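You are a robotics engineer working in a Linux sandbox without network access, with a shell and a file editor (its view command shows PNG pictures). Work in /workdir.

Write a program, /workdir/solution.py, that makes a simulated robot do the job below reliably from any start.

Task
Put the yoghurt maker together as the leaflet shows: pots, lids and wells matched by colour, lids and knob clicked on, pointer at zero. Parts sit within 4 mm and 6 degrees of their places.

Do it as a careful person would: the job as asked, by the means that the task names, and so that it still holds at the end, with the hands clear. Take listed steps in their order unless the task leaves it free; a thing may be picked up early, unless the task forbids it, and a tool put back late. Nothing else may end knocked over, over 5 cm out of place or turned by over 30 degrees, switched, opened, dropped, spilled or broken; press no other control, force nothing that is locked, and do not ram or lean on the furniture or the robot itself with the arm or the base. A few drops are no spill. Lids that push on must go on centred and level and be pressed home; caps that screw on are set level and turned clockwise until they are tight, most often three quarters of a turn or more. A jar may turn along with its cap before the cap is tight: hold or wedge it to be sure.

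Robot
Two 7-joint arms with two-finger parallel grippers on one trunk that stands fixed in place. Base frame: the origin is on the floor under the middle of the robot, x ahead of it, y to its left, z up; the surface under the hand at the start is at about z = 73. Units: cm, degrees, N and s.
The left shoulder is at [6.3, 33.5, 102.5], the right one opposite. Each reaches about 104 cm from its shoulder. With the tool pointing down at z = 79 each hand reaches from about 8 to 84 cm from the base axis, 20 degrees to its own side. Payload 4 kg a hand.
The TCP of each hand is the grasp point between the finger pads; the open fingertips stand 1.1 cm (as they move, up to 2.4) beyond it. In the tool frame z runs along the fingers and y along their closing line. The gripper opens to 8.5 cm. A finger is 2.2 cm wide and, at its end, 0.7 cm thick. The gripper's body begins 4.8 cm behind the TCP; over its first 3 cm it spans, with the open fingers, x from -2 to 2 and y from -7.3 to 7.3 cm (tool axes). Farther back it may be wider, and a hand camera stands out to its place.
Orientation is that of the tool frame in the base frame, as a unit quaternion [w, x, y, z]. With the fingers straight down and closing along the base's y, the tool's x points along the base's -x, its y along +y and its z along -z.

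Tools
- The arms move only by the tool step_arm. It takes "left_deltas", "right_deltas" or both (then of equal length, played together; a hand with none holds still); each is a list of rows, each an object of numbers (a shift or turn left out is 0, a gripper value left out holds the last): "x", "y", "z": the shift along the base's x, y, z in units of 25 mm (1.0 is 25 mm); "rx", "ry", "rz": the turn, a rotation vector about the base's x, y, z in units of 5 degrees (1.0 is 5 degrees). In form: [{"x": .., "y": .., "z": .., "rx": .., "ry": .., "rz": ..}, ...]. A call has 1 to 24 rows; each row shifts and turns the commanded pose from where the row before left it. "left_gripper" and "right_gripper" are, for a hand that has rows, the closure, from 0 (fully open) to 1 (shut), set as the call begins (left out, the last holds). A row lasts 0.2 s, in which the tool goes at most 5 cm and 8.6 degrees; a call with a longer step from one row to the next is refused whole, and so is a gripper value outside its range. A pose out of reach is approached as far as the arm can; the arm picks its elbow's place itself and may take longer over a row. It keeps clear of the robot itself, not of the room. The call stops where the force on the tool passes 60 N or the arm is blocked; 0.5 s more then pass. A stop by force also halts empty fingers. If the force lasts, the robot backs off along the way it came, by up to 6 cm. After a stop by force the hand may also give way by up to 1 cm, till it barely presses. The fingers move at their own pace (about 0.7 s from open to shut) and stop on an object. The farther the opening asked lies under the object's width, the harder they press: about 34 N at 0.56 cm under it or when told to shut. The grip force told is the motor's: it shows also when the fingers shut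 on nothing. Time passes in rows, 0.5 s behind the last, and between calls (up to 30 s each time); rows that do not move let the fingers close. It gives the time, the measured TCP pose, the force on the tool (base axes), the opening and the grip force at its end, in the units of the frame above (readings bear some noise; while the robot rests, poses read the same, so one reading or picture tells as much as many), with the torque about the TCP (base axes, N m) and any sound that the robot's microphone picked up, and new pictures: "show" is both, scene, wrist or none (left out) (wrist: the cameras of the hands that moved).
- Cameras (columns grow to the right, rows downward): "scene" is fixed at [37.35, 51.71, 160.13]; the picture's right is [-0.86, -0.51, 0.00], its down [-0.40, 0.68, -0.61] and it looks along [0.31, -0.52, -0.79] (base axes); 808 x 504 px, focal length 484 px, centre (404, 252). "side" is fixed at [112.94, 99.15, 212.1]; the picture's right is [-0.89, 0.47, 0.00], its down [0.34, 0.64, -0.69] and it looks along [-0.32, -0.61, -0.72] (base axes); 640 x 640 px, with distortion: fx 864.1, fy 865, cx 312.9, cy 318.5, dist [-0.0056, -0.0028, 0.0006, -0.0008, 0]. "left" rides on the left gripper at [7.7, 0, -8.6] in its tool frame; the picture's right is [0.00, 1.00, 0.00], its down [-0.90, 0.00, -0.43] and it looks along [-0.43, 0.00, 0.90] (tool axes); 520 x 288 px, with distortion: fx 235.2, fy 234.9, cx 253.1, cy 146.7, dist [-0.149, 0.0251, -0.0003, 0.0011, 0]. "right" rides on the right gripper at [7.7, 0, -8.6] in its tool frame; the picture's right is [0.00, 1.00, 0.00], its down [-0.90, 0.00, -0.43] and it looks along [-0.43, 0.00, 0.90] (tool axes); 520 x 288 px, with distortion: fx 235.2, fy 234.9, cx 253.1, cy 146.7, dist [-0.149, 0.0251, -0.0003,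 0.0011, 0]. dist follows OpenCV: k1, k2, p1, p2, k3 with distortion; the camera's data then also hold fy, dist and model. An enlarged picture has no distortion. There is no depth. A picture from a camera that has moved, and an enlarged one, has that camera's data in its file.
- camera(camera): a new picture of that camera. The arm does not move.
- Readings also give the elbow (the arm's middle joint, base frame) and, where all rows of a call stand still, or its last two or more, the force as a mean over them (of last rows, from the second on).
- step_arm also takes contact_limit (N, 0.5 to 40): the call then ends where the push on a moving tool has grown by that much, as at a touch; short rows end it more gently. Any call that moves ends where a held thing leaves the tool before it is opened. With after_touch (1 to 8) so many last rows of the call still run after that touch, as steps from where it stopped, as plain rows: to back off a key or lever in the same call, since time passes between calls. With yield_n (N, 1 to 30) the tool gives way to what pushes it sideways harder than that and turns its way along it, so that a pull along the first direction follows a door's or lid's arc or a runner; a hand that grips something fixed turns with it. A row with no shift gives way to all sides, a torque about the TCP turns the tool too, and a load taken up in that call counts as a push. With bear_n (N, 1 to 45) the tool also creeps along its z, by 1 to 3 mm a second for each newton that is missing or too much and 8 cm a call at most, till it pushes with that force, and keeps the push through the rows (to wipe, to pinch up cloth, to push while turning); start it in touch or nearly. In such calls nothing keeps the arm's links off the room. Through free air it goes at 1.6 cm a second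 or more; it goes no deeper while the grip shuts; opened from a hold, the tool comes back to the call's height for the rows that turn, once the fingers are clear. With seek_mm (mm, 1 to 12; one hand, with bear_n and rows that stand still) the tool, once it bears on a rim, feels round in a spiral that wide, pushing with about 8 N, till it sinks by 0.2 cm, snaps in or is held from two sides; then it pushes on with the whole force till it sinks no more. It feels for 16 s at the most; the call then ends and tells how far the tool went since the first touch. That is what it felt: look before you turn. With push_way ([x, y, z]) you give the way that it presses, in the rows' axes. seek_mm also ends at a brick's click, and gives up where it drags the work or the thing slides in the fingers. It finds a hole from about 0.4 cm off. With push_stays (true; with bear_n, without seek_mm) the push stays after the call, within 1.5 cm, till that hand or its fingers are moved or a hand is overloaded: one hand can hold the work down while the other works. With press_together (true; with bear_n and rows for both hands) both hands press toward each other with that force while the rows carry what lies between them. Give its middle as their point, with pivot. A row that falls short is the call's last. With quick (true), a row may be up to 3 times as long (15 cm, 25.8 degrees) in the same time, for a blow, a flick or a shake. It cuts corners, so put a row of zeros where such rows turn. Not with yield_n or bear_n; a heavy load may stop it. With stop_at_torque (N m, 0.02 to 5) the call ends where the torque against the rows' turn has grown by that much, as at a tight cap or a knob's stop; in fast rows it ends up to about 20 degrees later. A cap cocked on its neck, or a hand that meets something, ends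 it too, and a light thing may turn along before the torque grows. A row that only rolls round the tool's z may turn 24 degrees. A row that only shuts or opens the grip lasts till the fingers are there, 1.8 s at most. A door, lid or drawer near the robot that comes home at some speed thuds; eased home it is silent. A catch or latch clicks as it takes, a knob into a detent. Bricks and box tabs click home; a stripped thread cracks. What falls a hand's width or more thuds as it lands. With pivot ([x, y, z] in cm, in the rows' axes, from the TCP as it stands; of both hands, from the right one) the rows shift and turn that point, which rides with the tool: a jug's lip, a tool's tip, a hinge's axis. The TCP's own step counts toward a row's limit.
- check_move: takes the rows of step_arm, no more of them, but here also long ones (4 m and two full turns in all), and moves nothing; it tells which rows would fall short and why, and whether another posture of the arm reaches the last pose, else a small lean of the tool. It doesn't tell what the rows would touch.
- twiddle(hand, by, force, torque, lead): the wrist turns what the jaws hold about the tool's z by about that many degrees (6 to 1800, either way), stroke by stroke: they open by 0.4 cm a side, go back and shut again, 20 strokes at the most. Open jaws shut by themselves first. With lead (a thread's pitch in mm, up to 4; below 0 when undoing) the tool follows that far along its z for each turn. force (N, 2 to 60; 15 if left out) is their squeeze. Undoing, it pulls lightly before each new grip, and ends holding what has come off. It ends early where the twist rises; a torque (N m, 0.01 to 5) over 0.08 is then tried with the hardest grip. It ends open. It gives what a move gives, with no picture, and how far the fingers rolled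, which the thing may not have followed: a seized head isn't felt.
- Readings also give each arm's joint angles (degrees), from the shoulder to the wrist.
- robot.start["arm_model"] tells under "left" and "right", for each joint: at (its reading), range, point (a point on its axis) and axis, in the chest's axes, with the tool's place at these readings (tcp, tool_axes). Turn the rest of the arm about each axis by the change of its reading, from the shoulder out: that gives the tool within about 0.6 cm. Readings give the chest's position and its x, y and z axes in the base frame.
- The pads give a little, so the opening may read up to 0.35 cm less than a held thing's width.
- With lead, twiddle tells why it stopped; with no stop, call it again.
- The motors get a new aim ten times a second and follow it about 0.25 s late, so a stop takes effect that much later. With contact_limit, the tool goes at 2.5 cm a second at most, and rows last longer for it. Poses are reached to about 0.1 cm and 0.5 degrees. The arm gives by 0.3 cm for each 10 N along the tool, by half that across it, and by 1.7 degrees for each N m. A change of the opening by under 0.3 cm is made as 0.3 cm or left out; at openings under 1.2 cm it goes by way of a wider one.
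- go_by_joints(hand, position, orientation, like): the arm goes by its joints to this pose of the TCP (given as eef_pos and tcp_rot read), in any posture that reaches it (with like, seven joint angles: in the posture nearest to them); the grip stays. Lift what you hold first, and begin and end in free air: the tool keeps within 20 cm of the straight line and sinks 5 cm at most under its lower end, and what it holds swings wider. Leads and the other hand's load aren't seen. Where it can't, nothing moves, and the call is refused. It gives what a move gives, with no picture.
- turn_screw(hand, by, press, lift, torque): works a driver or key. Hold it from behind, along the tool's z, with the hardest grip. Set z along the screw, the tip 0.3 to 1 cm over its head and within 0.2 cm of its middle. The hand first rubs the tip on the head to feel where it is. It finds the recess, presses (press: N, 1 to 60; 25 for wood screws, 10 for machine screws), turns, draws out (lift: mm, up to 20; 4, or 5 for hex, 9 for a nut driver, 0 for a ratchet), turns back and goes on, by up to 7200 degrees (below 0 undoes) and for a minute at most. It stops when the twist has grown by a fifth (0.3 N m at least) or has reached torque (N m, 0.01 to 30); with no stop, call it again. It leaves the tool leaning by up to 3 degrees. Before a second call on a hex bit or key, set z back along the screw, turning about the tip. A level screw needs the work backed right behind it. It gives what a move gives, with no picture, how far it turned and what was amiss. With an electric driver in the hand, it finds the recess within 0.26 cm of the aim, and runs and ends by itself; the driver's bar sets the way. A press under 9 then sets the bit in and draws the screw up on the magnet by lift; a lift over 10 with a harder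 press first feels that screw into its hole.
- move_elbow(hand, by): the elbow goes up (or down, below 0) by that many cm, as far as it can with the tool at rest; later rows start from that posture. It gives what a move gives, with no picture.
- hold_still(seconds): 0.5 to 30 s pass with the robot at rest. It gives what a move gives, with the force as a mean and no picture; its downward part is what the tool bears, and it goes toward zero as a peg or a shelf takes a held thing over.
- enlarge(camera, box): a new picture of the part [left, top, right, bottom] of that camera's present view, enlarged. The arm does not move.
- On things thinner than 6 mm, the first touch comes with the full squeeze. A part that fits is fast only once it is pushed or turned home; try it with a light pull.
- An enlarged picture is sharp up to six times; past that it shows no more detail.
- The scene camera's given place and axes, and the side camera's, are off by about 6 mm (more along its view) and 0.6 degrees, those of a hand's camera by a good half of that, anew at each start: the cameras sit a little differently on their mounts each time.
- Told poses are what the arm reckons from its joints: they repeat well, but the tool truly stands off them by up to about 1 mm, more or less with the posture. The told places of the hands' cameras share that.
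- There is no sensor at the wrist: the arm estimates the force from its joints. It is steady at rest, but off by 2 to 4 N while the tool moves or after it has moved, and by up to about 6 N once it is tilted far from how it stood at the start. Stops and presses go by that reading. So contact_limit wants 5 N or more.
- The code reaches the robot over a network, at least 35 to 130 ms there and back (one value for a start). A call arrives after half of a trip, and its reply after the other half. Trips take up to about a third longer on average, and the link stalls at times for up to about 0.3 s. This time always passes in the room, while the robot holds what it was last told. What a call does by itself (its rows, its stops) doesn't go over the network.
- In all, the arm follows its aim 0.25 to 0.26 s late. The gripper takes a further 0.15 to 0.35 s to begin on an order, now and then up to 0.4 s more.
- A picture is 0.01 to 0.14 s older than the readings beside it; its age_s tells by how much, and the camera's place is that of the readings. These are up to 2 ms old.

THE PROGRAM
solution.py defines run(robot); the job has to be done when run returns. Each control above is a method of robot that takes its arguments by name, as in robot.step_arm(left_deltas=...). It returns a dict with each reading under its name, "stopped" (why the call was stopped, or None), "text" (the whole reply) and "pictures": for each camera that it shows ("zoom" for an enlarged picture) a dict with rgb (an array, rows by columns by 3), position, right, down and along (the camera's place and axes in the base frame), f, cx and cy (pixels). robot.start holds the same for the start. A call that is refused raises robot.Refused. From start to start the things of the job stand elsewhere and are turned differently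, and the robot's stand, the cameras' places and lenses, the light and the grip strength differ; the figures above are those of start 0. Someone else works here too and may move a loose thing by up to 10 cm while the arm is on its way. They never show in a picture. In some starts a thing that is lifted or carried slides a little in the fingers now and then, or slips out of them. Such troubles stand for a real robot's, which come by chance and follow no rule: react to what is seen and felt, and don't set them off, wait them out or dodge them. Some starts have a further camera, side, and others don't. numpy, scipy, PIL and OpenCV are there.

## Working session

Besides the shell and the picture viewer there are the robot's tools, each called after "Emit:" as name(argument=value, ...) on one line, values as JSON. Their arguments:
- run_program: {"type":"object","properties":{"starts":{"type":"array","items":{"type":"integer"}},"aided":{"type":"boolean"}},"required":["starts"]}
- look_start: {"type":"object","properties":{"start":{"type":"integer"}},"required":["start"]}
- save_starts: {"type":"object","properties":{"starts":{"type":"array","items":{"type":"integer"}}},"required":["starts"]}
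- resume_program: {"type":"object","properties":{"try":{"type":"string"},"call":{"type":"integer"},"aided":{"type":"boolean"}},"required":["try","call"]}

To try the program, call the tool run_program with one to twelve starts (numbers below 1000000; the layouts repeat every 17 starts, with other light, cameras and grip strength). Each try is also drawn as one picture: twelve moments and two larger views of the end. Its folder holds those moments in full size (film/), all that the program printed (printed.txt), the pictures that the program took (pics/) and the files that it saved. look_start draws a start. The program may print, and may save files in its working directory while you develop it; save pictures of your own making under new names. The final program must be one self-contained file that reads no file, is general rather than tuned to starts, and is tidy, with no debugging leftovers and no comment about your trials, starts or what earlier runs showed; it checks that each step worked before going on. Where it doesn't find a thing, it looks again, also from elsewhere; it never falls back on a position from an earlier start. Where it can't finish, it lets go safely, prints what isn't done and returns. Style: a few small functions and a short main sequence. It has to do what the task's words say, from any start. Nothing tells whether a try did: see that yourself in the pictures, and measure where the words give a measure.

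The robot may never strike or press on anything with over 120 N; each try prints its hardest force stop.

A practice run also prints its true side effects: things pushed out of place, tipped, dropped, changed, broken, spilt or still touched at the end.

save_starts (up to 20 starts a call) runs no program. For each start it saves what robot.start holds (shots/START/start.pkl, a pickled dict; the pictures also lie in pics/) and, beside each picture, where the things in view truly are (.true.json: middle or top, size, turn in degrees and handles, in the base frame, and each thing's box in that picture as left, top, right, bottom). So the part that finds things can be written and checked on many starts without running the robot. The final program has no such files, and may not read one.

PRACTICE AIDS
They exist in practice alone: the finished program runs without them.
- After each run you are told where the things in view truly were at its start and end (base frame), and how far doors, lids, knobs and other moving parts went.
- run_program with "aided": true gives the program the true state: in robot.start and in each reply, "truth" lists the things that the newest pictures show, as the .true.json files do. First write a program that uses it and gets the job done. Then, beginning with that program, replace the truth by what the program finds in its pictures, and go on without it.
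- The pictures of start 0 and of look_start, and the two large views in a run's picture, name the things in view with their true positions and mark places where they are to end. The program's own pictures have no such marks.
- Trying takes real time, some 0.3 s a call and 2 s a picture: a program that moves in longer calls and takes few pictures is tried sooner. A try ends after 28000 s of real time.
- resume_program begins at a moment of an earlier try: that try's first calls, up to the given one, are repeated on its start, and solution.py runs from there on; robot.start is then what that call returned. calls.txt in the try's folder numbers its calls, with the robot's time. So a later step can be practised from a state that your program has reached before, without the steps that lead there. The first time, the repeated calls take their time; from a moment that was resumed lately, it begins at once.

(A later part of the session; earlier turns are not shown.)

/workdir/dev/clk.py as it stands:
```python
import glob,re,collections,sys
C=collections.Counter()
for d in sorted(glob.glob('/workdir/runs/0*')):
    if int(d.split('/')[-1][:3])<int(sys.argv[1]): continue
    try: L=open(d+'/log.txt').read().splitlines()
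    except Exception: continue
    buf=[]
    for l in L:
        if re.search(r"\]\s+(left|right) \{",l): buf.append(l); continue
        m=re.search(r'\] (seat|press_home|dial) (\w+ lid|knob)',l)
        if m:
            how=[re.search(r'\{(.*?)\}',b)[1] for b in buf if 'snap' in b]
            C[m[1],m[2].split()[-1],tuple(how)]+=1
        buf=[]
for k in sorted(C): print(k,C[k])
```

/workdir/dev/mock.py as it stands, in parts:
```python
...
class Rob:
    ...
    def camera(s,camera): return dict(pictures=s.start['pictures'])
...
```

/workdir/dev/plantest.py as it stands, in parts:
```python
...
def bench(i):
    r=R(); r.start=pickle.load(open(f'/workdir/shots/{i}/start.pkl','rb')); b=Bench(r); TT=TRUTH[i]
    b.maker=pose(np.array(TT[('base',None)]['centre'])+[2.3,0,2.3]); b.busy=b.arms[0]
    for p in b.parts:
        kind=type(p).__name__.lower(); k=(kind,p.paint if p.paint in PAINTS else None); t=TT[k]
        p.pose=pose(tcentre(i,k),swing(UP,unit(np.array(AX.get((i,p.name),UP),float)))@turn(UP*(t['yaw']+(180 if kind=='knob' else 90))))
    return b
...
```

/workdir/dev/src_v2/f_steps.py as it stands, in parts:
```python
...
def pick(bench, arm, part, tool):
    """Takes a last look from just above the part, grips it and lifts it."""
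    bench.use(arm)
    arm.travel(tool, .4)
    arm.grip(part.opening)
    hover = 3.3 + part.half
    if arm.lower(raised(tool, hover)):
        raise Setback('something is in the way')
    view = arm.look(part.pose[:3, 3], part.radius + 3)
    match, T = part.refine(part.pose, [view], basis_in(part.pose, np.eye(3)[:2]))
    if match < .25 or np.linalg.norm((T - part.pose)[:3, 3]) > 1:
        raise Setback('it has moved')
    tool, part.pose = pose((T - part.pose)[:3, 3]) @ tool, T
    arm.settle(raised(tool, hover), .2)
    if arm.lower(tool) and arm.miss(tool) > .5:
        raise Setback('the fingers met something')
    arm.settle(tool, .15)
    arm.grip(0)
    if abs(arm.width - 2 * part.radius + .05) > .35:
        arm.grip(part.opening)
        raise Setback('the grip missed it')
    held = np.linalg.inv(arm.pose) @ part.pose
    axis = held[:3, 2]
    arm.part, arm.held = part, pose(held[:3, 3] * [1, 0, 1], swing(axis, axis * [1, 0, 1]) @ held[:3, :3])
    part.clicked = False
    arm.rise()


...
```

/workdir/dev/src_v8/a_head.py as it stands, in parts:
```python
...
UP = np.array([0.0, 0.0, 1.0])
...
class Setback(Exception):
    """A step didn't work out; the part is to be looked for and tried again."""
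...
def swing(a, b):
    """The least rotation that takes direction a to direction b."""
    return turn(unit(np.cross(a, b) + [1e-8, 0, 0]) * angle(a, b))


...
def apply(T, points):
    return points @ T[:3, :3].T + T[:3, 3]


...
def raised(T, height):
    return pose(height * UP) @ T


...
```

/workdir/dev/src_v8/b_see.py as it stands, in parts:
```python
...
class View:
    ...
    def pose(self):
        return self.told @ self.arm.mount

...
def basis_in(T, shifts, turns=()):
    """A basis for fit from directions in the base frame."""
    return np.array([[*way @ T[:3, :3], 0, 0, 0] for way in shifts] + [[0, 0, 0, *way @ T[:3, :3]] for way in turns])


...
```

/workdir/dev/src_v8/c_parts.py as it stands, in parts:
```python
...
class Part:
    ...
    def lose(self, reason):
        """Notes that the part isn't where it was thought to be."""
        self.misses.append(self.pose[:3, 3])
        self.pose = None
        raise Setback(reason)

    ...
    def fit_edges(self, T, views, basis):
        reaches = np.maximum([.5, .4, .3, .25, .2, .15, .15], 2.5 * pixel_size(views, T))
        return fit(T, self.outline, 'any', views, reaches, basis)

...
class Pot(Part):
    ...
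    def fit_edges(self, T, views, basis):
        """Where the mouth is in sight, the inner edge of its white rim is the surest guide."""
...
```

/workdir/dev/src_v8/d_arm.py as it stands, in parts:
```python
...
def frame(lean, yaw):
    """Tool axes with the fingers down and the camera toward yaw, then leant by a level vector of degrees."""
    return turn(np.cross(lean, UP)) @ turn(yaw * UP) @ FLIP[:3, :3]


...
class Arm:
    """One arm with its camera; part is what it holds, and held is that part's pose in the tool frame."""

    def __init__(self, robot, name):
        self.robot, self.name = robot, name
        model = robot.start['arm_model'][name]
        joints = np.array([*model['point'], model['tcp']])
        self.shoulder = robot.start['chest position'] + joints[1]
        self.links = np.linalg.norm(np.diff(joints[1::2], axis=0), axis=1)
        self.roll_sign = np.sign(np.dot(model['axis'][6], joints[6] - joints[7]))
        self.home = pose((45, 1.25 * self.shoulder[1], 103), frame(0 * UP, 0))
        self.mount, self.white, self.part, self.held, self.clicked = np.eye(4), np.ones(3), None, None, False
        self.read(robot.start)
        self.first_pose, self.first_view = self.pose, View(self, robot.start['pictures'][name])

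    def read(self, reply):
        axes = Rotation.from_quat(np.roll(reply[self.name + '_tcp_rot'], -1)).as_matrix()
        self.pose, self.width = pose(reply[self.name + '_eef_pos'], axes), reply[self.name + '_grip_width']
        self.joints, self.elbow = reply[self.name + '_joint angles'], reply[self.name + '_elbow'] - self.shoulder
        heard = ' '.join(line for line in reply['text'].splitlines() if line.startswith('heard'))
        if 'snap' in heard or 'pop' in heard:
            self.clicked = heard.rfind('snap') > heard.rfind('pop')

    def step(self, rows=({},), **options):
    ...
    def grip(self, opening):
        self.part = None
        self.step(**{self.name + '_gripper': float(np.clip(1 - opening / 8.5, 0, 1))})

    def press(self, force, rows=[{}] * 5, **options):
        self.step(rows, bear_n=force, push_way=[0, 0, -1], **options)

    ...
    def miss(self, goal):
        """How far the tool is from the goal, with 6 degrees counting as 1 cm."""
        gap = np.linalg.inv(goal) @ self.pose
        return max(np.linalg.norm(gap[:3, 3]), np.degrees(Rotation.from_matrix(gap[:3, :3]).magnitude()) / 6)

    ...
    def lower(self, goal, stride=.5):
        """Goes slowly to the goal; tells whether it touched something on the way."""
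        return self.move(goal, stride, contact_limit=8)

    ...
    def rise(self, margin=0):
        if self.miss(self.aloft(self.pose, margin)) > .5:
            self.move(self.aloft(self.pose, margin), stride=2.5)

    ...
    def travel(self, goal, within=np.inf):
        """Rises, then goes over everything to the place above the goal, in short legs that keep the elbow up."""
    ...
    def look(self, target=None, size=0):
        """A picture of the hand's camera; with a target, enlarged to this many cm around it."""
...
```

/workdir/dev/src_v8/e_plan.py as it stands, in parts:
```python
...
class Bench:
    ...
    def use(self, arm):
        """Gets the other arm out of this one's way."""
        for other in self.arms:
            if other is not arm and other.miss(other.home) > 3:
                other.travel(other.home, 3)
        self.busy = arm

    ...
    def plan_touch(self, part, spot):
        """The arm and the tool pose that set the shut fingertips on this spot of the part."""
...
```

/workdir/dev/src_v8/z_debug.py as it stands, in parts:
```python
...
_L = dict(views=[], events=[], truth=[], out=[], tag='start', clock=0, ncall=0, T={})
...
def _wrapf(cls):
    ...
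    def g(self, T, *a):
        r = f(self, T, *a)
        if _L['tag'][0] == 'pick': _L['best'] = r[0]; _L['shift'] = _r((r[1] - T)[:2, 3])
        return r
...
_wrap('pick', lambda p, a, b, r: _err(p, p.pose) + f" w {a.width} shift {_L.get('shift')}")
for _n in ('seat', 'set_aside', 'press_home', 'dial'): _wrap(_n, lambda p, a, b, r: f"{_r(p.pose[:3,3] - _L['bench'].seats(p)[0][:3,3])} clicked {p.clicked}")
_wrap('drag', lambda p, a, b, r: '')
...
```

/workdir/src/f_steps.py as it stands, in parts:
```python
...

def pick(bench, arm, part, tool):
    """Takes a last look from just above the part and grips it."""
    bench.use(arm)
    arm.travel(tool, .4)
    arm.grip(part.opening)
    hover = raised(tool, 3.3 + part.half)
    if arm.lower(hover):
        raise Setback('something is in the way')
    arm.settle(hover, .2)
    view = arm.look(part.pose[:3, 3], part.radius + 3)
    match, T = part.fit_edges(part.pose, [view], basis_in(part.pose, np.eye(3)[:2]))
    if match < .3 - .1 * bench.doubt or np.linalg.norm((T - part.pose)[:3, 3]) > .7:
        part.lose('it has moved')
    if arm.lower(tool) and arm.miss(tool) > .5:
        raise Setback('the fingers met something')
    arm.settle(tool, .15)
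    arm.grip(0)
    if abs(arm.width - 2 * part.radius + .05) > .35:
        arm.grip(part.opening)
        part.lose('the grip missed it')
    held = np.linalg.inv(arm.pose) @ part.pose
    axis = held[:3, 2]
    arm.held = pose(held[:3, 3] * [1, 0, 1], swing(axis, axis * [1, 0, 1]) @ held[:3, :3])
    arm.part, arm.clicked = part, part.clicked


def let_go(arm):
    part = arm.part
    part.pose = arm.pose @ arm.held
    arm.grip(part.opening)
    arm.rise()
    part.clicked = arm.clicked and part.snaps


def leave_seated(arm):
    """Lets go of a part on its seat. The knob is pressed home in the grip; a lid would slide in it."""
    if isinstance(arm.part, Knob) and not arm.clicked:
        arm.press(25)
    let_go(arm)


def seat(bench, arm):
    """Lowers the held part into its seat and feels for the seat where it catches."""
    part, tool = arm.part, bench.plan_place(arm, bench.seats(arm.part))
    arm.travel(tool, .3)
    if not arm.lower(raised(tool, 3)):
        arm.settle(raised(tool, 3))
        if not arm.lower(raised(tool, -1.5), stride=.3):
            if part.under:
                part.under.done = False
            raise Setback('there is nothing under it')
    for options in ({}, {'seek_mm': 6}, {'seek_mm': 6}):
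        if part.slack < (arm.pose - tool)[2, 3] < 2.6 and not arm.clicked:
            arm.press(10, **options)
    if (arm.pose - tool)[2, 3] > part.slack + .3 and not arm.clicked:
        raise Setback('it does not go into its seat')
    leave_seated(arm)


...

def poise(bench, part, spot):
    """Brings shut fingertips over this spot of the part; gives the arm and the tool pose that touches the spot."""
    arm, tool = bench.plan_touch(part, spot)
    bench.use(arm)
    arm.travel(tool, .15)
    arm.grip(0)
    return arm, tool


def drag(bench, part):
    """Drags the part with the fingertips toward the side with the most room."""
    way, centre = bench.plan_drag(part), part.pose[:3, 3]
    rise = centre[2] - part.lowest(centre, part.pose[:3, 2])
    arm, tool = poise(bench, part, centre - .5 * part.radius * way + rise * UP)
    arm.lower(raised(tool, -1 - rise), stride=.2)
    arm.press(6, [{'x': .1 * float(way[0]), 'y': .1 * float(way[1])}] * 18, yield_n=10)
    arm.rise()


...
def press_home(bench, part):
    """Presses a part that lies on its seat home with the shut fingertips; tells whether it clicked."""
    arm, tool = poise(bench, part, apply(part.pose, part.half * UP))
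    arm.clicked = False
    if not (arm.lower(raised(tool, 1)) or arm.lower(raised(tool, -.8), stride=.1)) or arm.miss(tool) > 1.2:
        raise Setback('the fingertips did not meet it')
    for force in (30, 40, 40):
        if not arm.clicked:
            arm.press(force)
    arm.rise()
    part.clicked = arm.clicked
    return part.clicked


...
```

Emit:
run_program(starts=[114,115,116,117,118,119,120,121])

```text
start 114: the program ran to its end; ended at 963 s after 643 calls; force stops 0; side effects: none; picture: runs/043_start114/film.png
truly, at the start (base frame, cm): yoghurt pot middle [81.8, -33.0, 76.4], turned 147.0 degrees; yoghurt pot middle [61.5, -41.5, 77.9], turned -90.0 degrees; yoghurt pot middle [79.2, -22.4, 76.4], turned -68.0 degrees; yoghurt pot middle [61.5, -24.5, 77.9], turned -90.0 degrees; yoghurt pot middle [61.5, -33.0, 77.9], turned -90.0 degrees; yoghurt pot middle [74.3, -41.6, 77.9], turned -46.0 degrees; clear cover middle [60.2, 39.4, 79.6], turned -41.0 degrees; pot lid middle [46.9, 16.5, 75.2], turned 101.0 degrees; pot lid middle [51.5, -24.5, 75.2], turned -90.0 degrees; pot lid middle [51.5, -33.0, 75.2], turned -90.0 degrees; pot lid middle [63.3, 14.7, 75.2], turned -90.0 degrees; pot lid middle [72.2, 14.7, 75.2], turned -90.0 degrees; pot lid middle [51.5, -41.5, 75.2], turned -90.0 degrees; timer knob middle [44.4, -0.2, 75.4], turned 52.0 degrees; yoghurt maker base middle [61.1, -4.5, 76.7], turned -90.0 degrees; yoghurt maker board middle [60.0, -4.5, 73.7], turned -90.0 degrees
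truly, at the end (base frame, cm): yoghurt pot middle [67.5, 3.4, 80.5], turned -153.0 degrees; yoghurt pot middle [67.4, -4.6, 80.5], turned 15.0 degrees; yoghurt pot middle [67.5, -12.5, 80.5], turned -23.0 degrees; yoghurt pot middle [59.7, 3.5, 80.5], turned -46.0 degrees; yoghurt pot middle [59.6, -4.5, 80.5], turned -90.0 degrees; yoghurt pot middle [59.6, -12.6, 80.5], turned -31.0 degrees; clear cover middle [63.6, -4.6, 82.3], turned -90.0 degrees; pot lid middle [67.5, 3.4, 83.5], turned 87.0 degrees; pot lid middle [67.4, -4.6, 83.5], turned 16.0 degrees; pot lid middle [67.5, -12.5, 83.5], turned -90.0 degrees; pot lid middle [59.7, 3.5, 83.5], turned -93.0 degrees; pot lid middle [59.6, -4.5, 83.7], turned -89.0 degrees; pot lid middle [59.6, -12.6, 83.5], turned -29.0 degrees; timer knob middle [51.9, -12.0, 78.1], turned -90.0 degrees
The yoghurt maker is put together.

start 115: the program ran to its end; ended at 1056 s after 707 calls; force stops 0; side effects: none; picture: runs/043_start115/film.png
truly, at the start (base frame, cm): yoghurt pot middle [70.9, -19.1, 77.9], turned 122.0 degrees; yoghurt pot middle [56.5, -31.5, 77.9], turned -90.0 degrees; yoghurt pot middle [74.7, -8.5, 77.0], turned 73.0 degrees; yoghurt pot middle [56.5, -14.5, 77.9], turned -90.0 degrees; yoghurt pot middle [56.7, -21.8, 77.9], turned -18.0 degrees; yoghurt pot middle [65.9, -34.3, 77.9], turned 117.0 degrees; clear cover middle [59.9, 38.5, 79.7], turned -178.0 degrees; pot lid middle [49.4, 24.7, 75.2], turned -90.0 degrees; pot lid middle [46.5, -14.5, 75.2], turned -90.0 degrees; pot lid middle [46.5, -23.0, 75.2], turned -90.0 degrees; pot lid middle [58.3, 24.7, 75.2], turned -90.0 degrees; pot lid middle [67.2, 24.7, 75.2], turned -90.0 degrees; pot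 lid middle [46.5, -31.5, 75.2], turned -90.0 degrees; timer knob middle [36.6, 15.7, 74.5], turned -91.0 degrees; yoghurt maker base middle [56.1, 5.5, 76.7], turned -90.0 degrees; yoghurt maker board middle [55.0, 5.5, 73.7], turned -90.0 degrees
truly, at the end (base frame, cm): yoghurt pot middle [62.5, 13.5, 80.5], turned 138.0 degrees; yoghurt pot middle [62.5, 5.5, 80.5], turned 15.0 degrees; yoghurt pot middle [62.5, -2.5, 80.5], turned 137.0 degrees; yoghurt pot middle [54.7, 13.5, 80.5], turned -90.0 degrees; yoghurt pot middle [54.7, 5.5, 80.5], turned -32.0 degrees; yoghurt pot middle [54.7, -2.5, 80.5], turned 131.0 degrees; clear cover middle [58.5, 5.6, 82.3], turned 89.0 degrees; pot lid middle [62.5, 13.5, 83.5], turned -63.0 degrees; pot lid middle [62.5, 5.5, 83.5], turned 12.0 degrees; pot lid middle [62.5, -2.5, 83.5], turned -91.0 degrees; pot lid middle [54.7, 13.5, 83.5], turned 148.0 degrees; pot lid middle [54.7, 5.5, 83.5], turned -58.0 degrees; pot lid middle [54.7, -2.5, 83.5], turned -45.0 degrees; timer knob middle [46.9, -2.0, 78.1], turned -89.0 degrees
green pot: it has moved; looking again
The yoghurt maker is put together.

start 116: the program ran to its end; ended at 1003 s after 683 calls; force stops 0; side effects: none; picture: runs/043_start116/film.png
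truly, at the start (base frame, cm): yoghurt pot middle [74.9, -21.8, 77.9], turned -168.0 degrees; yoghurt pot middle [66.5, -31.7, 77.9], turned 98.0 degrees; yoghurt pot middle [73.9, -12.8, 77.9], turned -122.0 degrees; yoghurt pot middle [61.5, -14.5, 77.9], turned -90.0 degrees; yoghurt pot middle [61.5, -23.0, 77.9], turned -90.0 degrees; yoghurt pot middle [75.8, -31.2, 77.9], turned 69.0 degrees; clear cover middle [62.0, 47.2, 79.7], turned 138.0 degrees; pot lid middle [54.4, 24.7, 75.2], turned -90.0 degrees; pot lid middle [47.0, -12.1, 75.2], turned 177.0 degrees; pot lid middle [53.2, -23.2, 75.2], turned 136.0 degrees; pot lid middle [64.2, 23.8, 75.2], turned -19.0 degrees; pot lid middle [72.2, 24.7, 75.2], turned -90.0 degrees; pot lid middle [53.1, -32.7, 75.2], turned 44.0 degrees; timer knob middle [42.1, 14.2, 74.5], turned 86.0 degrees; yoghurt maker base middle [61.1, 5.5, 76.7], turned -90.0 degrees; yoghurt maker board middle [60.0, 5.5, 73.7], turned -90.0 degrees
truly, at the end (base frame, cm): yoghurt pot middle [67.4, 13.5, 80.5], turned -91.0 degrees; yoghurt pot middle [67.4, 5.5, 80.5], turned 158.0 degrees; yoghurt pot middle [67.4, -2.5, 80.5], turned -136.0 degrees; yoghurt pot middle [59.6, 13.5, 80.5], turned -75.0 degrees; yoghurt pot middle [59.6, 5.5, 80.5], turned -90.0 degrees; yoghurt pot middle [59.7, -2.4, 80.5], turned 99.0 degrees; clear cover middle [63.5, 5.5, 82.3], turned 90.0 degrees; pot lid middle [67.4, 13.5, 83.5], turned -105.0 degrees; pot lid middle [67.4, 5.5, 83.5], turned -152.0 degrees; pot lid middle [67.4, -2.5, 83.5], turned -132.0 degrees; pot lid middle [59.6, 13.5, 83.5], turned -125.0 degrees; pot lid middle [59.6, 5.5, 83.5], turned -87.0 degrees; pot lid middle [59.7, -2.4, 83.5], turned 90.0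 degrees; timer knob middle [51.9, -2.0, 78.1], turned -89.0 degrees
The yoghurt maker is put together.

start 117: the program ran to its end; ended at 1064 s after 726 calls; force stops 0; side effects: none; picture: runs/043_start117/film.png
truly, at the start (base frame, cm): yoghurt pot middle [73.2, -19.1, 75.7], turned 89.0 degrees; yoghurt pot middle [51.5, -29.8, 77.9], turned 19.0 degrees; yoghurt pot middle [65.2, -8.5, 77.9], turned 62.0 degrees; yoghurt pot middle [51.5, -9.5, 77.9], turned -90.0 degrees; yoghurt pot middle [51.5, -18.0, 77.9], turned -90.0 degrees; yoghurt pot middle [65.3, -26.5, 77.9], turned 179.0 degrees; clear cover middle [49.7, 51.8, 79.7], turned -5.0 degrees; pot lid middle [44.4, 29.7, 75.2], turned -90.0 degrees; pot lid middle [41.5, -9.5, 75.2], turned -90.0 degrees; pot lid middle [39.0, -20.1, 75.2], turned -107.0 degrees; pot lid middle [53.3, 29.7, 75.2], turned -90.0 degrees; pot lid middle [57.6, 37.6, 75.2], turned -179.0 degrees; pot lid middle [41.6, -29.9, 75.2], turned 14.0 degrees; timer knob middle [34.6, 29.7, 75.4], turned -61.0 degrees; yoghurt maker base middle [51.1, 10.5, 76.7], turned -90.0 degrees; yoghurt maker board middle [50.0, 10.5, 73.7], turned -90.0 degrees
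truly, at the end (base frame, cm): yoghurt pot middle [57.5, 18.4, 80.5], turned 106.0 degrees; yoghurt pot middle [57.5, 10.5, 80.5], turned 139.0 degrees; yoghurt pot middle [57.5, 2.4, 80.5], turned 62.0 degrees; yoghurt pot middle [49.7, 18.4, 80.5], turned -105.0 degrees; yoghurt pot middle [49.7, 10.5, 80.5], turned -90.0 degrees; yoghurt pot middle [49.6, 2.5, 80.5], turned -133.0 degrees; clear cover middle [53.6, 10.4, 82.3], turned -90.0 degrees; pot lid middle [57.5, 18.4, 83.5], turned -93.0 degrees; pot lid middle [57.5, 10.5, 83.5], turned -106.0 degrees; pot lid middle [57.5, 2.4, 83.5], turned -35.0 degrees; pot lid middle [49.7, 18.4, 83.5], turned 166.0 degrees; pot lid middle [49.7, 10.5, 83.5], turned 60.0 degrees; pot lid middle [49.6, 2.5, 83.5], turned 28.0 degrees; timer knob middle [41.9, 3.0, 78.1], turned -90.0 degrees; yoghurt maker base middle [51.1, 10.5, 76.7], turned -90.0 degrees; yoghurt maker board middle [50.0, 10.5, 73.7], turned -90.0 degrees
purple pot: it has moved; looking again
The yoghurt maker is put together.

start 118: the program ran to its end; ended at 918 s after 610 calls; force stops 0; side effects: none; picture: runs/043_start118/film.png
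truly, at the start (base frame, cm): yoghurt pot middle [69.8, -27.7, 77.0], turned -127.0 degrees; yoghurt pot middle [51.5, -31.5, 77.9], turned -90.0 degrees; yoghurt pot middle [60.9, -18.1, 77.9], turned 140.0 degrees; yoghurt pot middle [51.5, -14.5, 77.9], turned -90.0 degrees; yoghurt pot middle [51.5, -23.0, 77.9], turned -90.0 degrees; yoghurt pot middle [61.7, -37.4, 77.9], turned 15.0 degrees; clear cover middle [50.1, 47.2, 79.7], turned 38.0 degrees; pot lid middle [44.8, 27.0, 75.2], turned 99.0 degrees; pot lid middle [41.5, -14.5, 75.2], turned -90.0 degrees; pot lid middle [41.5, -23.0, 75.2], turned -90.0 degrees; pot lid middle [53.3, 24.7, 75.2], turned -90.0 degrees; pot lid middle [63.9, 26.8, 75.2], turned -125.0 degrees; pot lid middle [42.5, -36.7, 75.2], turned -160.0 degrees; timer knob middle [34.6, 21.9, 75.4], turned 85.0 degrees; yoghurt maker base middle [51.1, 5.5, 76.7], turned -90.0 degrees; yoghurt maker board middle [50.0, 5.5, 73.7], turned -90.0 degrees
truly, at the end (base frame, cm): yoghurt pot middle [57.4, 13.6, 80.5], turned -55.0 degrees; yoghurt pot middle [57.4, 5.6, 80.5], turned -75.0 degrees; yoghurt pot middle [57.4, -2.4, 80.5], turned 156.0 degrees; yoghurt pot middle [49.6, 13.5, 80.5], turned -75.0 degrees; yoghurt pot middle [49.5, 5.5, 80.5], turned -85.0 degrees; yoghurt pot middle [49.6, -2.4, 80.5], turned 44.0 degrees; clear cover middle [53.4, 5.7, 82.3], turned -90.0 degrees; pot lid middle [57.4, 13.6, 83.5], turned 79.0 degrees; pot lid middle [57.4, 5.6, 83.5], turned -74.0 degrees; pot lid middle [57.4, -2.4, 83.5], turned -30.0 degrees; pot lid middle [49.6, 13.5, 83.5], turned -94.0 degrees; pot lid middle [49.5, 5.5, 83.5], turned -123.0 degrees; pot lid middle [49.6, -2.4, 83.5], turned -128.0 degrees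; timer knob middle [41.9, -2.0, 78.1], turned -90.0 degrees
The yoghurt maker is put together.

start 119: the program ran to its end; ended at 1313 s after 865 calls; force stops 0; side effects: none; picture: runs/043_start119/film.png
truly, at the start (base frame, cm): yoghurt pot middle [78.6, -34.9, 77.9], turned 106.0 degrees; yoghurt pot middle [67.9, -59.3, 75.7], turned -180.0 degrees; yoghurt pot middle [86.8, -31.1, 76.4], turned 29.0 degrees; yoghurt pot middle [66.5, -29.5, 77.9], turned -90.0 degrees; yoghurt pot middle [68.7, -38.1, 77.9], turned 146.0 degrees; yoghurt pot middle [80.9, -46.6, 77.9], turned -173.0 degrees; clear cover middle [61.7, 26.8, 79.7], turned -180.0 degrees; pot lid middle [59.4, 9.7, 75.2], turned -90.0 degrees; pot lid middle [58.0, -27.8, 75.2], turned -99.0 degrees; pot lid middle [58.2, -38.7, 75.2], turned -69.0 degrees; pot lid middle [68.3, 9.7, 75.2], turned -90.0 degrees; pot lid middle [77.2, 9.7, 75.2], turned -90.0 degrees; pot lid middle [55.4, -51.4, 75.2], turned -167.0 degrees; timer knob middle [48.8, -6.1, 75.4], turned -111.0 degrees; yoghurt maker base middle [66.1, -9.5, 76.7], turned -90.0 degrees; yoghurt maker board middle [65.0, -9.5, 73.7], turned -90.0 degrees
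truly, at the end (base frame, cm): yoghurt pot middle [72.5, -1.4, 80.5], turned -148.0 degrees; yoghurt pot middle [72.6, -9.4, 80.5], turned 170.0 degrees; yoghurt pot middle [72.5, -17.4, 80.5], turned 58.0 degrees; yoghurt pot middle [66.5, -29.5, 77.9], turned -90.0 degrees; yoghurt pot middle [68.7, -38.1, 77.9], turned 146.0 degrees; yoghurt pot middle [80.9, -46.6, 77.9], turned -173.0 degrees; clear cover middle [61.7, 26.8, 79.7], turned -180.0 degrees; pot lid middle [72.5, -1.4, 83.7], turned -60.0 degrees; pot lid middle [72.6, -9.4, 83.5], turned 6.0 degrees; pot lid middle [72.5, -17.4, 83.5], turned -72.0 degrees; pot lid middle [68.3, 9.7, 75.2], turned -90.0 degrees; pot lid middle [77.2, 9.7, 75.2], turned -90.0 degrees; pot lid middle [55.4, -51.4, 75.2], turned -167.0 degrees; timer knob middle [48.8, -6.1, 75.4], turned -111.0 degrees
red lid: the fingertips did not meet it; looking again
red lid: the fingertips do not get at it; looking again
red lid: the fingertips did not meet it; looking again
Not done: red lid, purple pot, orange pot, blue pot, purple lid, orange lid, blue lid, knob, cover

start 120: the program ran to its end; ended at 939 s after 619 calls; force stops 0; side effects: none; picture: runs/043_start120/film.png
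truly, at the start (base frame, cm): yoghurt pot middle [75.3, -18.0, 76.4], turned -150.0 degrees; yoghurt pot middle [61.8, -35.1, 77.9], turned -84.0 degrees; yoghurt pot middle [66.8, -12.6, 77.9], turned 108.0 degrees; yoghurt pot middle [56.5, -14.5, 77.9], turned -90.0 degrees; yoghurt pot middle [56.5, -23.0, 77.9], turned -90.0 degrees; yoghurt pot middle [70.8, -33.1, 77.9], turned -135.0 degrees; clear cover middle [51.1, 44.9, 79.7], turned -80.0 degrees; pot lid middle [50.1, 23.9, 75.2], turned 77.0 degrees; pot lid middle [46.5, -14.5, 75.2], turned -90.0 degrees; pot lid middle [46.5, -23.0, 75.2], turned -90.0 degrees; pot lid middle [58.3, 24.7, 75.2], turned -90.0 degrees; pot lid middle [66.9, 32.3, 75.2], turned -92.0 degrees; pot lid middle [50.8, -35.6, 75.2], turned 64.0 degrees; timer knob middle [43.8, 22.1, 75.4], turned 178.0 degrees; yoghurt maker base middle [56.1, 5.5, 76.7], turned -90.0 degrees; yoghurt maker board middle [55.0, 5.5, 73.7], turned -90.0 degrees
truly, at the end (base frame, cm): yoghurt pot middle [62.5, 13.5, 80.5], turned -104.0 degrees; yoghurt pot middle [62.4, 5.5, 80.5], turned -9.0 degrees; yoghurt pot middle [62.5, -2.4, 80.5], turned 92.0 degrees; yoghurt pot middle [54.7, 13.6, 80.5], turned -90.0 degrees; yoghurt pot middle [54.7, 5.5, 80.5], turned -90.0 degrees; yoghurt pot middle [54.5, -2.5, 80.5], turned -105.0 degrees; clear cover middle [58.6, 5.5, 82.3], turned -90.0 degrees; pot lid middle [62.5, 13.5, 83.5], turned -43.0 degrees; pot lid middle [62.4, 5.5, 83.5], turned 1.0 degrees; pot lid middle [62.5, -2.4, 83.5], turned -90.0 degrees; pot lid middle [54.7, 13.6, 83.5], turned 163.0 degrees; pot lid middle [54.7, 5.5, 83.5], turned -137.0 degrees; pot lid middle [54.6, -2.5, 83.7], turned 109.0 degrees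; timer knob middle [46.9, -2.0, 78.1], turned -89.0 degrees
The yoghurt maker is put together.

start 121: the program ran to its end; ended at 1170 s after 758 calls; force stops 0; side effects: none; picture: runs/043_start121/film.png
truly, at the start (base frame, cm): yoghurt pot middle [62.7, -38.6, 77.9], turned -123.0 degrees; yoghurt pot middle [50.2, -51.4, 77.9], turned 33.0 degrees; yoghurt pot middle [60.5, -29.5, 77.9], turned -90.0 degrees; yoghurt pot middle [51.5, -29.5, 77.9], turned -90.0 degrees; yoghurt pot middle [51.5, -38.0, 77.9], turned -90.0 degrees; yoghurt pot middle [64.2, -46.8, 77.9], turned -98.0 degrees; clear cover middle [45.4, 26.4, 79.7], turned 15.0 degrees; pot lid middle [44.4, 9.7, 75.2], turned -90.0 degrees; pot lid middle [43.8, -29.1, 75.2], turned 3.0 degrees; pot lid middle [41.5, -38.0, 75.2], turned -90.0 degrees; pot lid middle [53.3, 9.7, 75.2], turned -90.0 degrees; pot lid middle [62.2, 9.7, 75.2], turned -90.0 degrees; pot lid middle [41.5, -46.5, 75.2], turned -90.0 degrees; timer knob middle [35.3, -5.0, 75.4], turned -8.0 degrees; yoghurt maker base middle [51.1, -9.5, 76.7], turned -90.0 degrees; yoghurt maker board middle [50.0, -9.5, 73.7], turned -90.0 degrees
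truly, at the end (base frame, cm): yoghurt pot middle [57.5, -1.5, 80.5], turned -33.0 degrees; yoghurt pot middle [57.4, -9.5, 80.5], turned 110.0 degrees; yoghurt pot middle [57.4, -17.5, 80.5], turned -14.0 degrees; yoghurt pot middle [49.7, -1.5, 80.5], turned -45.0 degrees; yoghurt pot middle [49.7, -9.5, 80.5], turned 0.0 degrees; yoghurt pot middle [49.6, -17.5, 80.5], turned -121.0 degrees; clear cover middle [53.5, -9.6, 82.3], turned -89.0 degrees; pot lid middle [57.5, -1.5, 83.5], turned -90.0 degrees; pot lid middle [57.4, -9.5, 83.5], turned 45.0 degrees; pot lid middle [57.4, -17.5, 83.5], turned -1.0 degrees; pot lid middle [49.7, -1.5, 83.5], turned -106.0 degrees; pot lid middle [49.7, -9.5, 83.5], turned -92.0 degrees; pot lid middle [49.6, -17.5, 83.5], turned -30.0 degrees; timer knob middle [41.9, -17.0, 78.1], turned -90.0 degrees; yoghurt maker base middle [51.1, -9.5, 76.7], turned -90.0 degrees; yoghurt maker board middle [50.0, -9.5, 73.7], turned -90.0 degrees
green pot: it slipped out of the fingers; looking again
yellow lid: it has moved; looking again
purple pot: it slipped out of the fingers; looking again
The yoghurt maker is put together.
```

```bash
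cd /workdir; python dev/clk.py 43; awk '/plan red lid/{f=1} f{print}' runs/043_start119/log.txt | head -60 | cut -c1-175
```

```text
('press_home', 'lid', ()) 15
('press_home', 'lid', ("'bear_n': 30",)) 42
('press_home', 'lid', ("'contact_limit': 8",)) 2
('seat', 'knob', ("'bear_n': 25",)) 7
('seat', 'lid', ()) 57
[337   517] plan red lid right direct lean [10.0, 17.0] yaw 60 cpu 0.8
[344   531] pick red lid at [59.1, 9.7, 75.2] tilt 0 w 5.69 shift [-0.02, -0.1] best 0.78 cpu 0.1
[348   538]       right {'contact_limit': 8} [72.16, -1.69, 85.43] w 5.69 F [-1.0, -2.0, 2.0] [] the force on the tool changed by as much
[350   541] seat red lid [0.06, -0.03, 0.13] clicked False best 0.00 cpu 0.0
[357   547] inspect red lid at [72.2, -1.4, 83.5] tilt 0 seat [-0.07, 0.09, 0.01] best 0.58 cpu 0.5
[364   560] press_home red lid RAISED Setback('the fingertips did not meet it') best 0.00
[364   560] PRINT red lid: the fingertips did not meet it; looking again
[365   561]       right {} [72.44, -1.23, 88.33] w 0.0 F [-1.0, -1.0, -1.0] ['heard: snap'] 
[399   593] survey  red lid ([72.1, -1.4, 83.7], 6); purple pot ([80.8, -46.6, 77.6], 4); orange pot ([68.6, -37.9, 78.4], 3); blue pot ([66.2, -29.3, 78.4], 3); purple lid ([
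[406   621] inspect red lid at [72.3, -1.5, 83.5] tilt 0 seat [0.05, 0.01, 0.02] best 0.52 cpu 0.7
[410   630]       left {'contact_limit': 8} [72.62, -1.69, 86.97] w 0.0 F [-1.0, 1.0, 1.0] [] the force on the tool changed by as much
[411   632]       left {'bear_n': 30} [72.74, -1.8, 86.99] w 0.0 F [-8.0, 5.0, 28.0] [] 
[412   633]       left {'bear_n': 40} [72.78, -1.84, 86.99] w 0.0 F [-12.0, 8.0, 39.0] [] 
[413   635]       left {'bear_n': 40} [72.74, -1.82, 86.97] w 0.0 F [-13.0, 9.0, 40.0] [] 
[414   636] press_home red lid [0.05, 0.01, 0.02] clicked False best 0.00 cpu 0.1
[414   636] plan red lid left direct lean [17.0, -10.0] yaw -30 cpu 0.7
[422   647] pick red lid at [72.3, -1.5, 83.5] tilt 0 w 5.69 shift [0.41, -0.11] best 0.48 cpu 0.1
[428   656]       left {'contact_limit': 8} [72.18, -1.2, 85.36] w 5.69 F [0.0, 2.0, -1.0] [] the force on the tool changed by as much
[430   658] seat red lid [0.05, 0.11, 0.01] clicked False best 0.00 cpu 0.0
[438   666] inspect red lid at [72.3, -1.6, 83.5] tilt 0 seat [0.05, -0.06, 0.02] best 0.53 cpu 0.5
[443   676]       left {'contact_limit': 8} [72.62, -1.75, 87.0] w 0.0 F [0.0, 0.0, 2.0] [] the force on the tool changed by as much
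[444   678]       left {'bear_n': 30} [72.78, -1.8, 86.97] w 0.0 F [-8.0, 5.0, 27.0] [] 
[445   679]       left {'bear_n': 40} [72.78, -1.78, 86.95] w 0.0 F [-13.0, 7.0, 39.0] [] 
[446   681]       left {'bear_n': 40} [72.78, -1.78, 86.95] w 0.0 F [-13.0, 7.0, 40.0] [] 
[447   682] press_home red lid [0.05, -0.06, 0.02] clicked False best 0.00 cpu 0.1
[447   682] plan red lid left direct lean [14.0, -14.0] yaw -46 cpu 0.6
[454   692] pick red lid at [72.3, -1.6, 83.5] tilt 0 w 5.69 shift [0.17, 0.03] best 0.69 cpu 0.1
[459   699]       left {'contact_limit': 8} [72.12, -1.27, 86.67] w 5.69 F [0.0, 0.0, -2.0] [] the force on the tool changed by as much
[460   700]       left {'bear_n': 10} [72.09, -1.29, 85.37] w 5.69 F [2.0, 0.0, -0.0] [] 
[462   703] seat red lid [-0.0, 0.06, 0.03] clicked False best 0.00 cpu 0.0
[470   711] inspect red lid at [72.3, -1.6, 83.6] tilt 0 seat [0.09, -0.07, 0.07] best 0.60 cpu 0.6
[476   723]       left {'contact_limit': 8} [72.71, -1.79, 86.99] w 0.0 F [1.0, 1.0, 0.0] [] the force on the tool changed by as much
[477   725]       left {'bear_n': 30} [72.84, -1.88, 86.97] w 0.0 F [-8.0, 6.0, 27.0] [] 
[478   726]       left {'bear_n': 40} [72.84, -1.87, 86.96] w 0.0 F [-13.0, 8.0, 39.0] [] 
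[479   728]       left {'bear_n': 40} [72.85, -1.87, 86.96] w 0.0 F [-14.0, 8.0, 40.0] [] 
[480   729] press_home red lid [0.09, -0.07, 0.07] clicked False best 0.00 cpu 0.1
[480   729] plan red lid left direct lean [14.0, -14.0] yaw -45 cpu 0.4
[487   739] pick red lid at [72.3, -1.6, 83.6] tilt 0 w 5.69 shift [0.35, -0.12] best 0.48 cpu 0.1
[492   747]       left {'contact_limit': 8} [72.17, -1.35, 85.36] w 5.69 F [1.0, 0.0, -3.0] [] the force on the tool changed by as much
[494   749] seat red lid [0.07, 0.01, 0.07] clicked False best 0.00 cpu 0.0
[501   756] inspect red lid at [72.3, -1.6, 83.5] tilt 0 seat [0.08, -0.08, 0.04] best 0.52 cpu 0.6
[508   768]       left {'contact_limit': 8} [72.57, -1.78, 86.98] w 0.0 F [-0.0, 2.0, 0.0] [] the force on the tool changed by as much
[509   770]       left {'bear_n': 30} [72.69, -1.82, 86.96] w 0.0 F [-9.0, 7.0, 28.0] [] 
[510   771]       left {'bear_n': 40} [72.74, -1.81, 86.96] w 0.0 F [-14.0, 9.0, 40.0] [] 
[511   773]       left {'bear_n': 40} [72.73, -1.8, 86.95] w 0.0 F [-14.0, 9.0, 40.0] [] 
[512   774] press_home red lid [0.08, -0.08, 0.04] clicked False best 0.00 cpu 0.1
[512   774] plan red lid left direct lean [14.0, -14.0] yaw -45 cpu 0.6
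[519   784] pick red lid at [72.3, -1.6, 83.5] tilt 0 w 5.69 shift [0.38, -0.17] best 0.44 cpu 0.1
[523   791]       left {'contact_limit': 8} [72.19, -1.38, 85.44] w 5.69 F [-0.0, 1.0, -2.0] [] the force on the tool changed by as much
[525   793] seat red lid [0.06, -0.01, 0.04] clicked False best 0.00 cpu 0.0
[532   801] inspect red lid at [72.4, -1.4, 83.2] tilt 0 seat [0.16, 0.11, -0.27] best 0.52 cpu 0.6
[532   801] press_home red lid RAISED Setback('the fingertips do not get at it') best 0.00
[532   801] PRINT red lid: the fingertips do not get at it; looking again
[565   833] survey  red lid ([72.1, -1.5, 83.7], 3); purple pot ([80.8, -46.8, 77.6], 5); orange pot ([68.6, -38.0, 78.5], 2); blue pot ([66.3, -29.2, 78.5], 4); purple lid ([
[573   866] inspect red lid at [72.2, -1.6, 83.4] tilt 0 seat [-0.08, -0.07, -0.06] best 0.55 cpu 0.6
[578   878] press_home red lid RAISED Setback('the fingertips did not meet it') best 0.00
[578   878] PRINT red lid: the fingertips did not meet it; looking again
[613   915] survey  red lid ([72.2, -1.5, 83.6], 1); purple pot ([80.7, -46.7, 77.6], 3); orange pot ([68.6, -37.9, 78.6], 1); blue pot ([66.4, -29.2, 78.5], 5); purple lid ([
[619   938] inspect red lid at [72.3, -1.5, 83.5] tilt 0 seat [0.06, -0.01, 0.0] best 0.53 cpu 0.4
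[624   948]       left {'contact_limit': 8} [72.64, -1.69, 86.97] w 0.0 F [0.0, 0.0, 2.0] [] the force on the tool changed by as much
```

```bash
cd /workdir; for x in "114 orange" "120 purple"; do set -- $x; echo == $x; awk "/plan $2 lid/{f=1} f{print}" runs/043_start$1/log.txt | head -9 | cut -c1-165; done
```

```text
== 114 orange
[483   722] plan orange lid left direct lean [7.0, -7.0] yaw -45 cpu 0.6
[495   744] pick orange lid at [72.2, 14.6, 75.2] tilt 0 w 5.68 shift [0.03, 0.03] best 0.82 cpu 0.1
[500   753]       left {'contact_limit': 8} [59.55, -4.47, 85.4] w 5.68 F [1.0, 1.0, 0.0] [] the force on the tool changed by as much
[502   756] seat orange lid [0.02, 0.02, 0.13] clicked False best 0.00 cpu 0.0
[509   763] inspect orange lid at [59.6, -4.5, 83.5] tilt 0 seat [-0.01, 0.04, 0.03] best 0.56 cpu 0.6
[515   775]       left {'contact_limit': 8} [59.63, -4.53, 86.77] w 0.0 F [0.0, 2.0, 0.0] ['heard: snap'] the force on the tool changed by as much
[516   776] press_home orange lid [-0.01, 0.04, 0.03] clicked True best 0.00 cpu 0.1
[522   783] inspect orange lid at [59.6, -4.5, 83.5] tilt 0 seat [0.01, 0.03, 0.01] best 0.56 cpu 0.7
[530   792] inspect blue lid at [63.4, 14.7, 75.2] tilt 0 seat  best 0.64 cpu 0.6
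== 120 purple
[424   638] plan purple lid right direct lean [-0.0, 0.0] yaw -1 cpu 0.7
[430   651] pick purple lid at [50.9, -35.6, 75.2] tilt 0 w 5.68 shift [0.05, 0.01] best 0.64 cpu 0.1
[435   660]       right {'contact_limit': 8} [54.76, -2.38, 85.22] w 5.68 F [-0.0, 0.0, 1.0] [] the force on the tool changed by as much
[437   663] seat purple lid [-0.01, -0.02, 0.13] clicked False best 0.00 cpu 0.0
[445   672] inspect purple lid at [54.7, -2.5, 83.6] tilt 0 seat [0.03, -0.03, 0.11] best 0.51 cpu 0.6
[450   682]       right {'contact_limit': 8} [54.76, -2.45, 86.86] w 0.0 F [-1.0, 0.0, 3.0] ['heard: snap'] the force on the tool changed by as much
[451   683] press_home purple lid [0.03, -0.03, 0.11] clicked True best 0.00 cpu 0.1
[457   690] inspect purple lid at [54.7, -2.5, 83.5] tilt 0 seat [0.04, -0.06, 0.03] best 0.52 cpu 0.7
[467   701] inspect orange lid at [66.9, 32.4, 75.2] tilt 0 seat  best 0.66 cpu 0.7
```

```bash
cd /workdir; python - <<'E'
def edit(p,*pairs):
    s=open(p).read()
    for a,b in pairs:
        assert s.count(a)==1,a
        s=s.replace(a,b)
    open(p,'w').write(s)
edit('src/d_arm.py',
('''    """One arm with its camera; part is what it holds, and held is that part's pose in the tool frame."""
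''','''    """One arm with its camera.

    Its work is the part that it last went for, part is what it holds, and held is that part's pose in the tool frame.
    """
'''),
("self.mount, self.white, self.part, self.held, self.clicked = np.eye(4), np.ones(3), None, None, False",
 "self.mount, self.white, self.work, self.part, self.held = np.eye(4), np.ones(3), None, None, None"),
('''        if 'snap' in heard or 'pop' in heard:
            self.clicked = heard.rfind('snap') > heard.rfind('pop')
''','''        if self.work and self.work.snaps and ('snap' in heard or 'pop' in heard):
            self.work.clicked = heard.rfind('snap') > heard.rfind('pop')
'''))
edit('src/f_steps.py',
('''def pick(bench, arm, part, tool):
    """Takes a last look from just above the part and grips it."""
    bench.use(arm)
    arm.travel(tool, .4)
    arm.grip(part.opening)
''','''def go_for(bench, arm, part, tool, opening):
    """Brings the hand over the tool pose and sets the fingers."""
    bench.use(arm)
    arm.travel(tool, .4)
    arm.grip(opening)
    arm.work = part


def last_look(bench, arm, part):
    """Makes sure from just above the part that it is still there."""
    view = arm.look(part.pose[:3, 3], part.radius + 3)
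    match, T = part.fit_edges(part.pose, [view], basis_in(part.pose, np.eye(3)[:2]))
    if match < .3 - .1 * bench.doubt or np.linalg.norm((T - part.pose)[:3, 3]) > .7:
        part.lose('it has moved')


def pick(bench, arm, part, tool):
    """Grips the part and notes how it lies in the fingers."""
    go_for(bench, arm, part, tool, part.opening)
'''),
('''    view = arm.look(part.pose[:3, 3], part.radius + 3)
    match, T = part.fit_edges(part.pose, [view], basis_in(part.pose, np.eye(3)[:2]))
    if match < .3 - .1 * bench.doubt or np.linalg.norm((T - part.pose)[:3, 3]) > .7:
        part.lose('it has moved')
    if arm.lower(tool) and''','''    last_look(bench, arm, part)
    if arm.lower(tool) and'''),
('''    arm.held = pose(held[:3, 3] * [1, 0, 1], swing(axis, axis * [1, 0, 1]) @ held[:3, :3])
    arm.part, arm.clicked = part, part.clicked
''','''    arm.part, arm.held = part, pose(held[:3, 3] * [1, 0, 1], swing(axis, axis * [1, 0, 1]) @ held[:3, :3])
'''),
('''    part = arm.part
    part.pose = arm.pose @ arm.held
    arm.grip(part.opening)
    arm.rise()
    part.clicked = arm.clicked and part.snaps
''','''    arm.part.pose = arm.pose @ arm.held
    arm.grip(arm.part.opening)
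    arm.rise()
'''),
("if isinstance(arm.part, Knob) and not arm.clicked:","if isinstance(arm.part, Knob) and not arm.part.clicked:"),
("< 2.6 and not arm.clicked:","< 2.6 and not part.clicked:"),
("> part.slack + .3 and not arm.clicked:","> part.slack + .3 and not part.clicked:"),
('''def poise(bench, part, spot):
    """Brings shut fingertips over this spot of the part; gives the arm and the tool pose that touches the spot."""
    arm, tool = bench.plan_touch(part, spot)
    bench.use(arm)
    arm.travel(tool, .15)
    arm.grip(0)
    return arm, tool


''',''),
('''    arm, tool = poise(bench, part, centre - .5 * part.radius * way + rise * UP)
''','''    arm, tool = bench.plan_touch(part, centre - .5 * part.radius * way + rise * UP)
    go_for(bench, arm, part, tool, 0)
'''),
('''    arm, tool = poise(bench, part, apply(part.pose, part.half * UP))
    arm.clicked = False
    if not (arm.lower(raised(tool, 1)) or arm.lower(raised(tool, -.8), stride=.1)) or arm.miss(tool) > 1.2:
        raise Setback('the fingertips did not meet it')
    for force in (30, 40, 40):
        if not arm.clicked:
            arm.press(force)
    arm.rise()
    part.clicked = arm.clicked
    return part.clicked
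''','''    arm, tool = bench.plan_touch(part, apply(part.pose, part.half * UP) + .7 * UP)
    go_for(bench, arm, part, tool, 0)
    last_look(bench, arm, part)
    arm.lower(tool, stride=.3)
    for force in (30, 40, 40):
        if not part.clicked and arm.miss(tool) < 1.8:
            arm.press(force)
    arm.rise()
    return part.clicked
'''))
s=open('src/z_debug.py').read()
s=s.replace("if _L['tag'][0] == 'pick': _L['best']","if _L['tag'][0] in ('pick', 'press_home'): _L['best']").replace("""clicked {p.clicked}")""","""clicked {p.clicked} shift {_L.get('shift')}")""")
open('src/z_debug.py','w').write(s)
E
grep -n 'arm.clicked' src/*.py dev/mock.py; awk 'length>120' src/[a-y]*; dev/build.sh; export OMP_NUM_THREADS=1; timeout 500 python dev/mock.py 2 4 2>&1 | tail -8 | cut -c1-200
```

```text
1249 solution.py
== 2
green pot: it is not where it was; looking again
The yoghurt maker is put together.
{'dial': 2, 'press_home': 8, 'set_aside': 0}
== 3
orange lid: it is not where it was; looking again
The yoghurt maker is put together.
{'dial': 1, 'press_home': 8, 'set_aside': 0}
```

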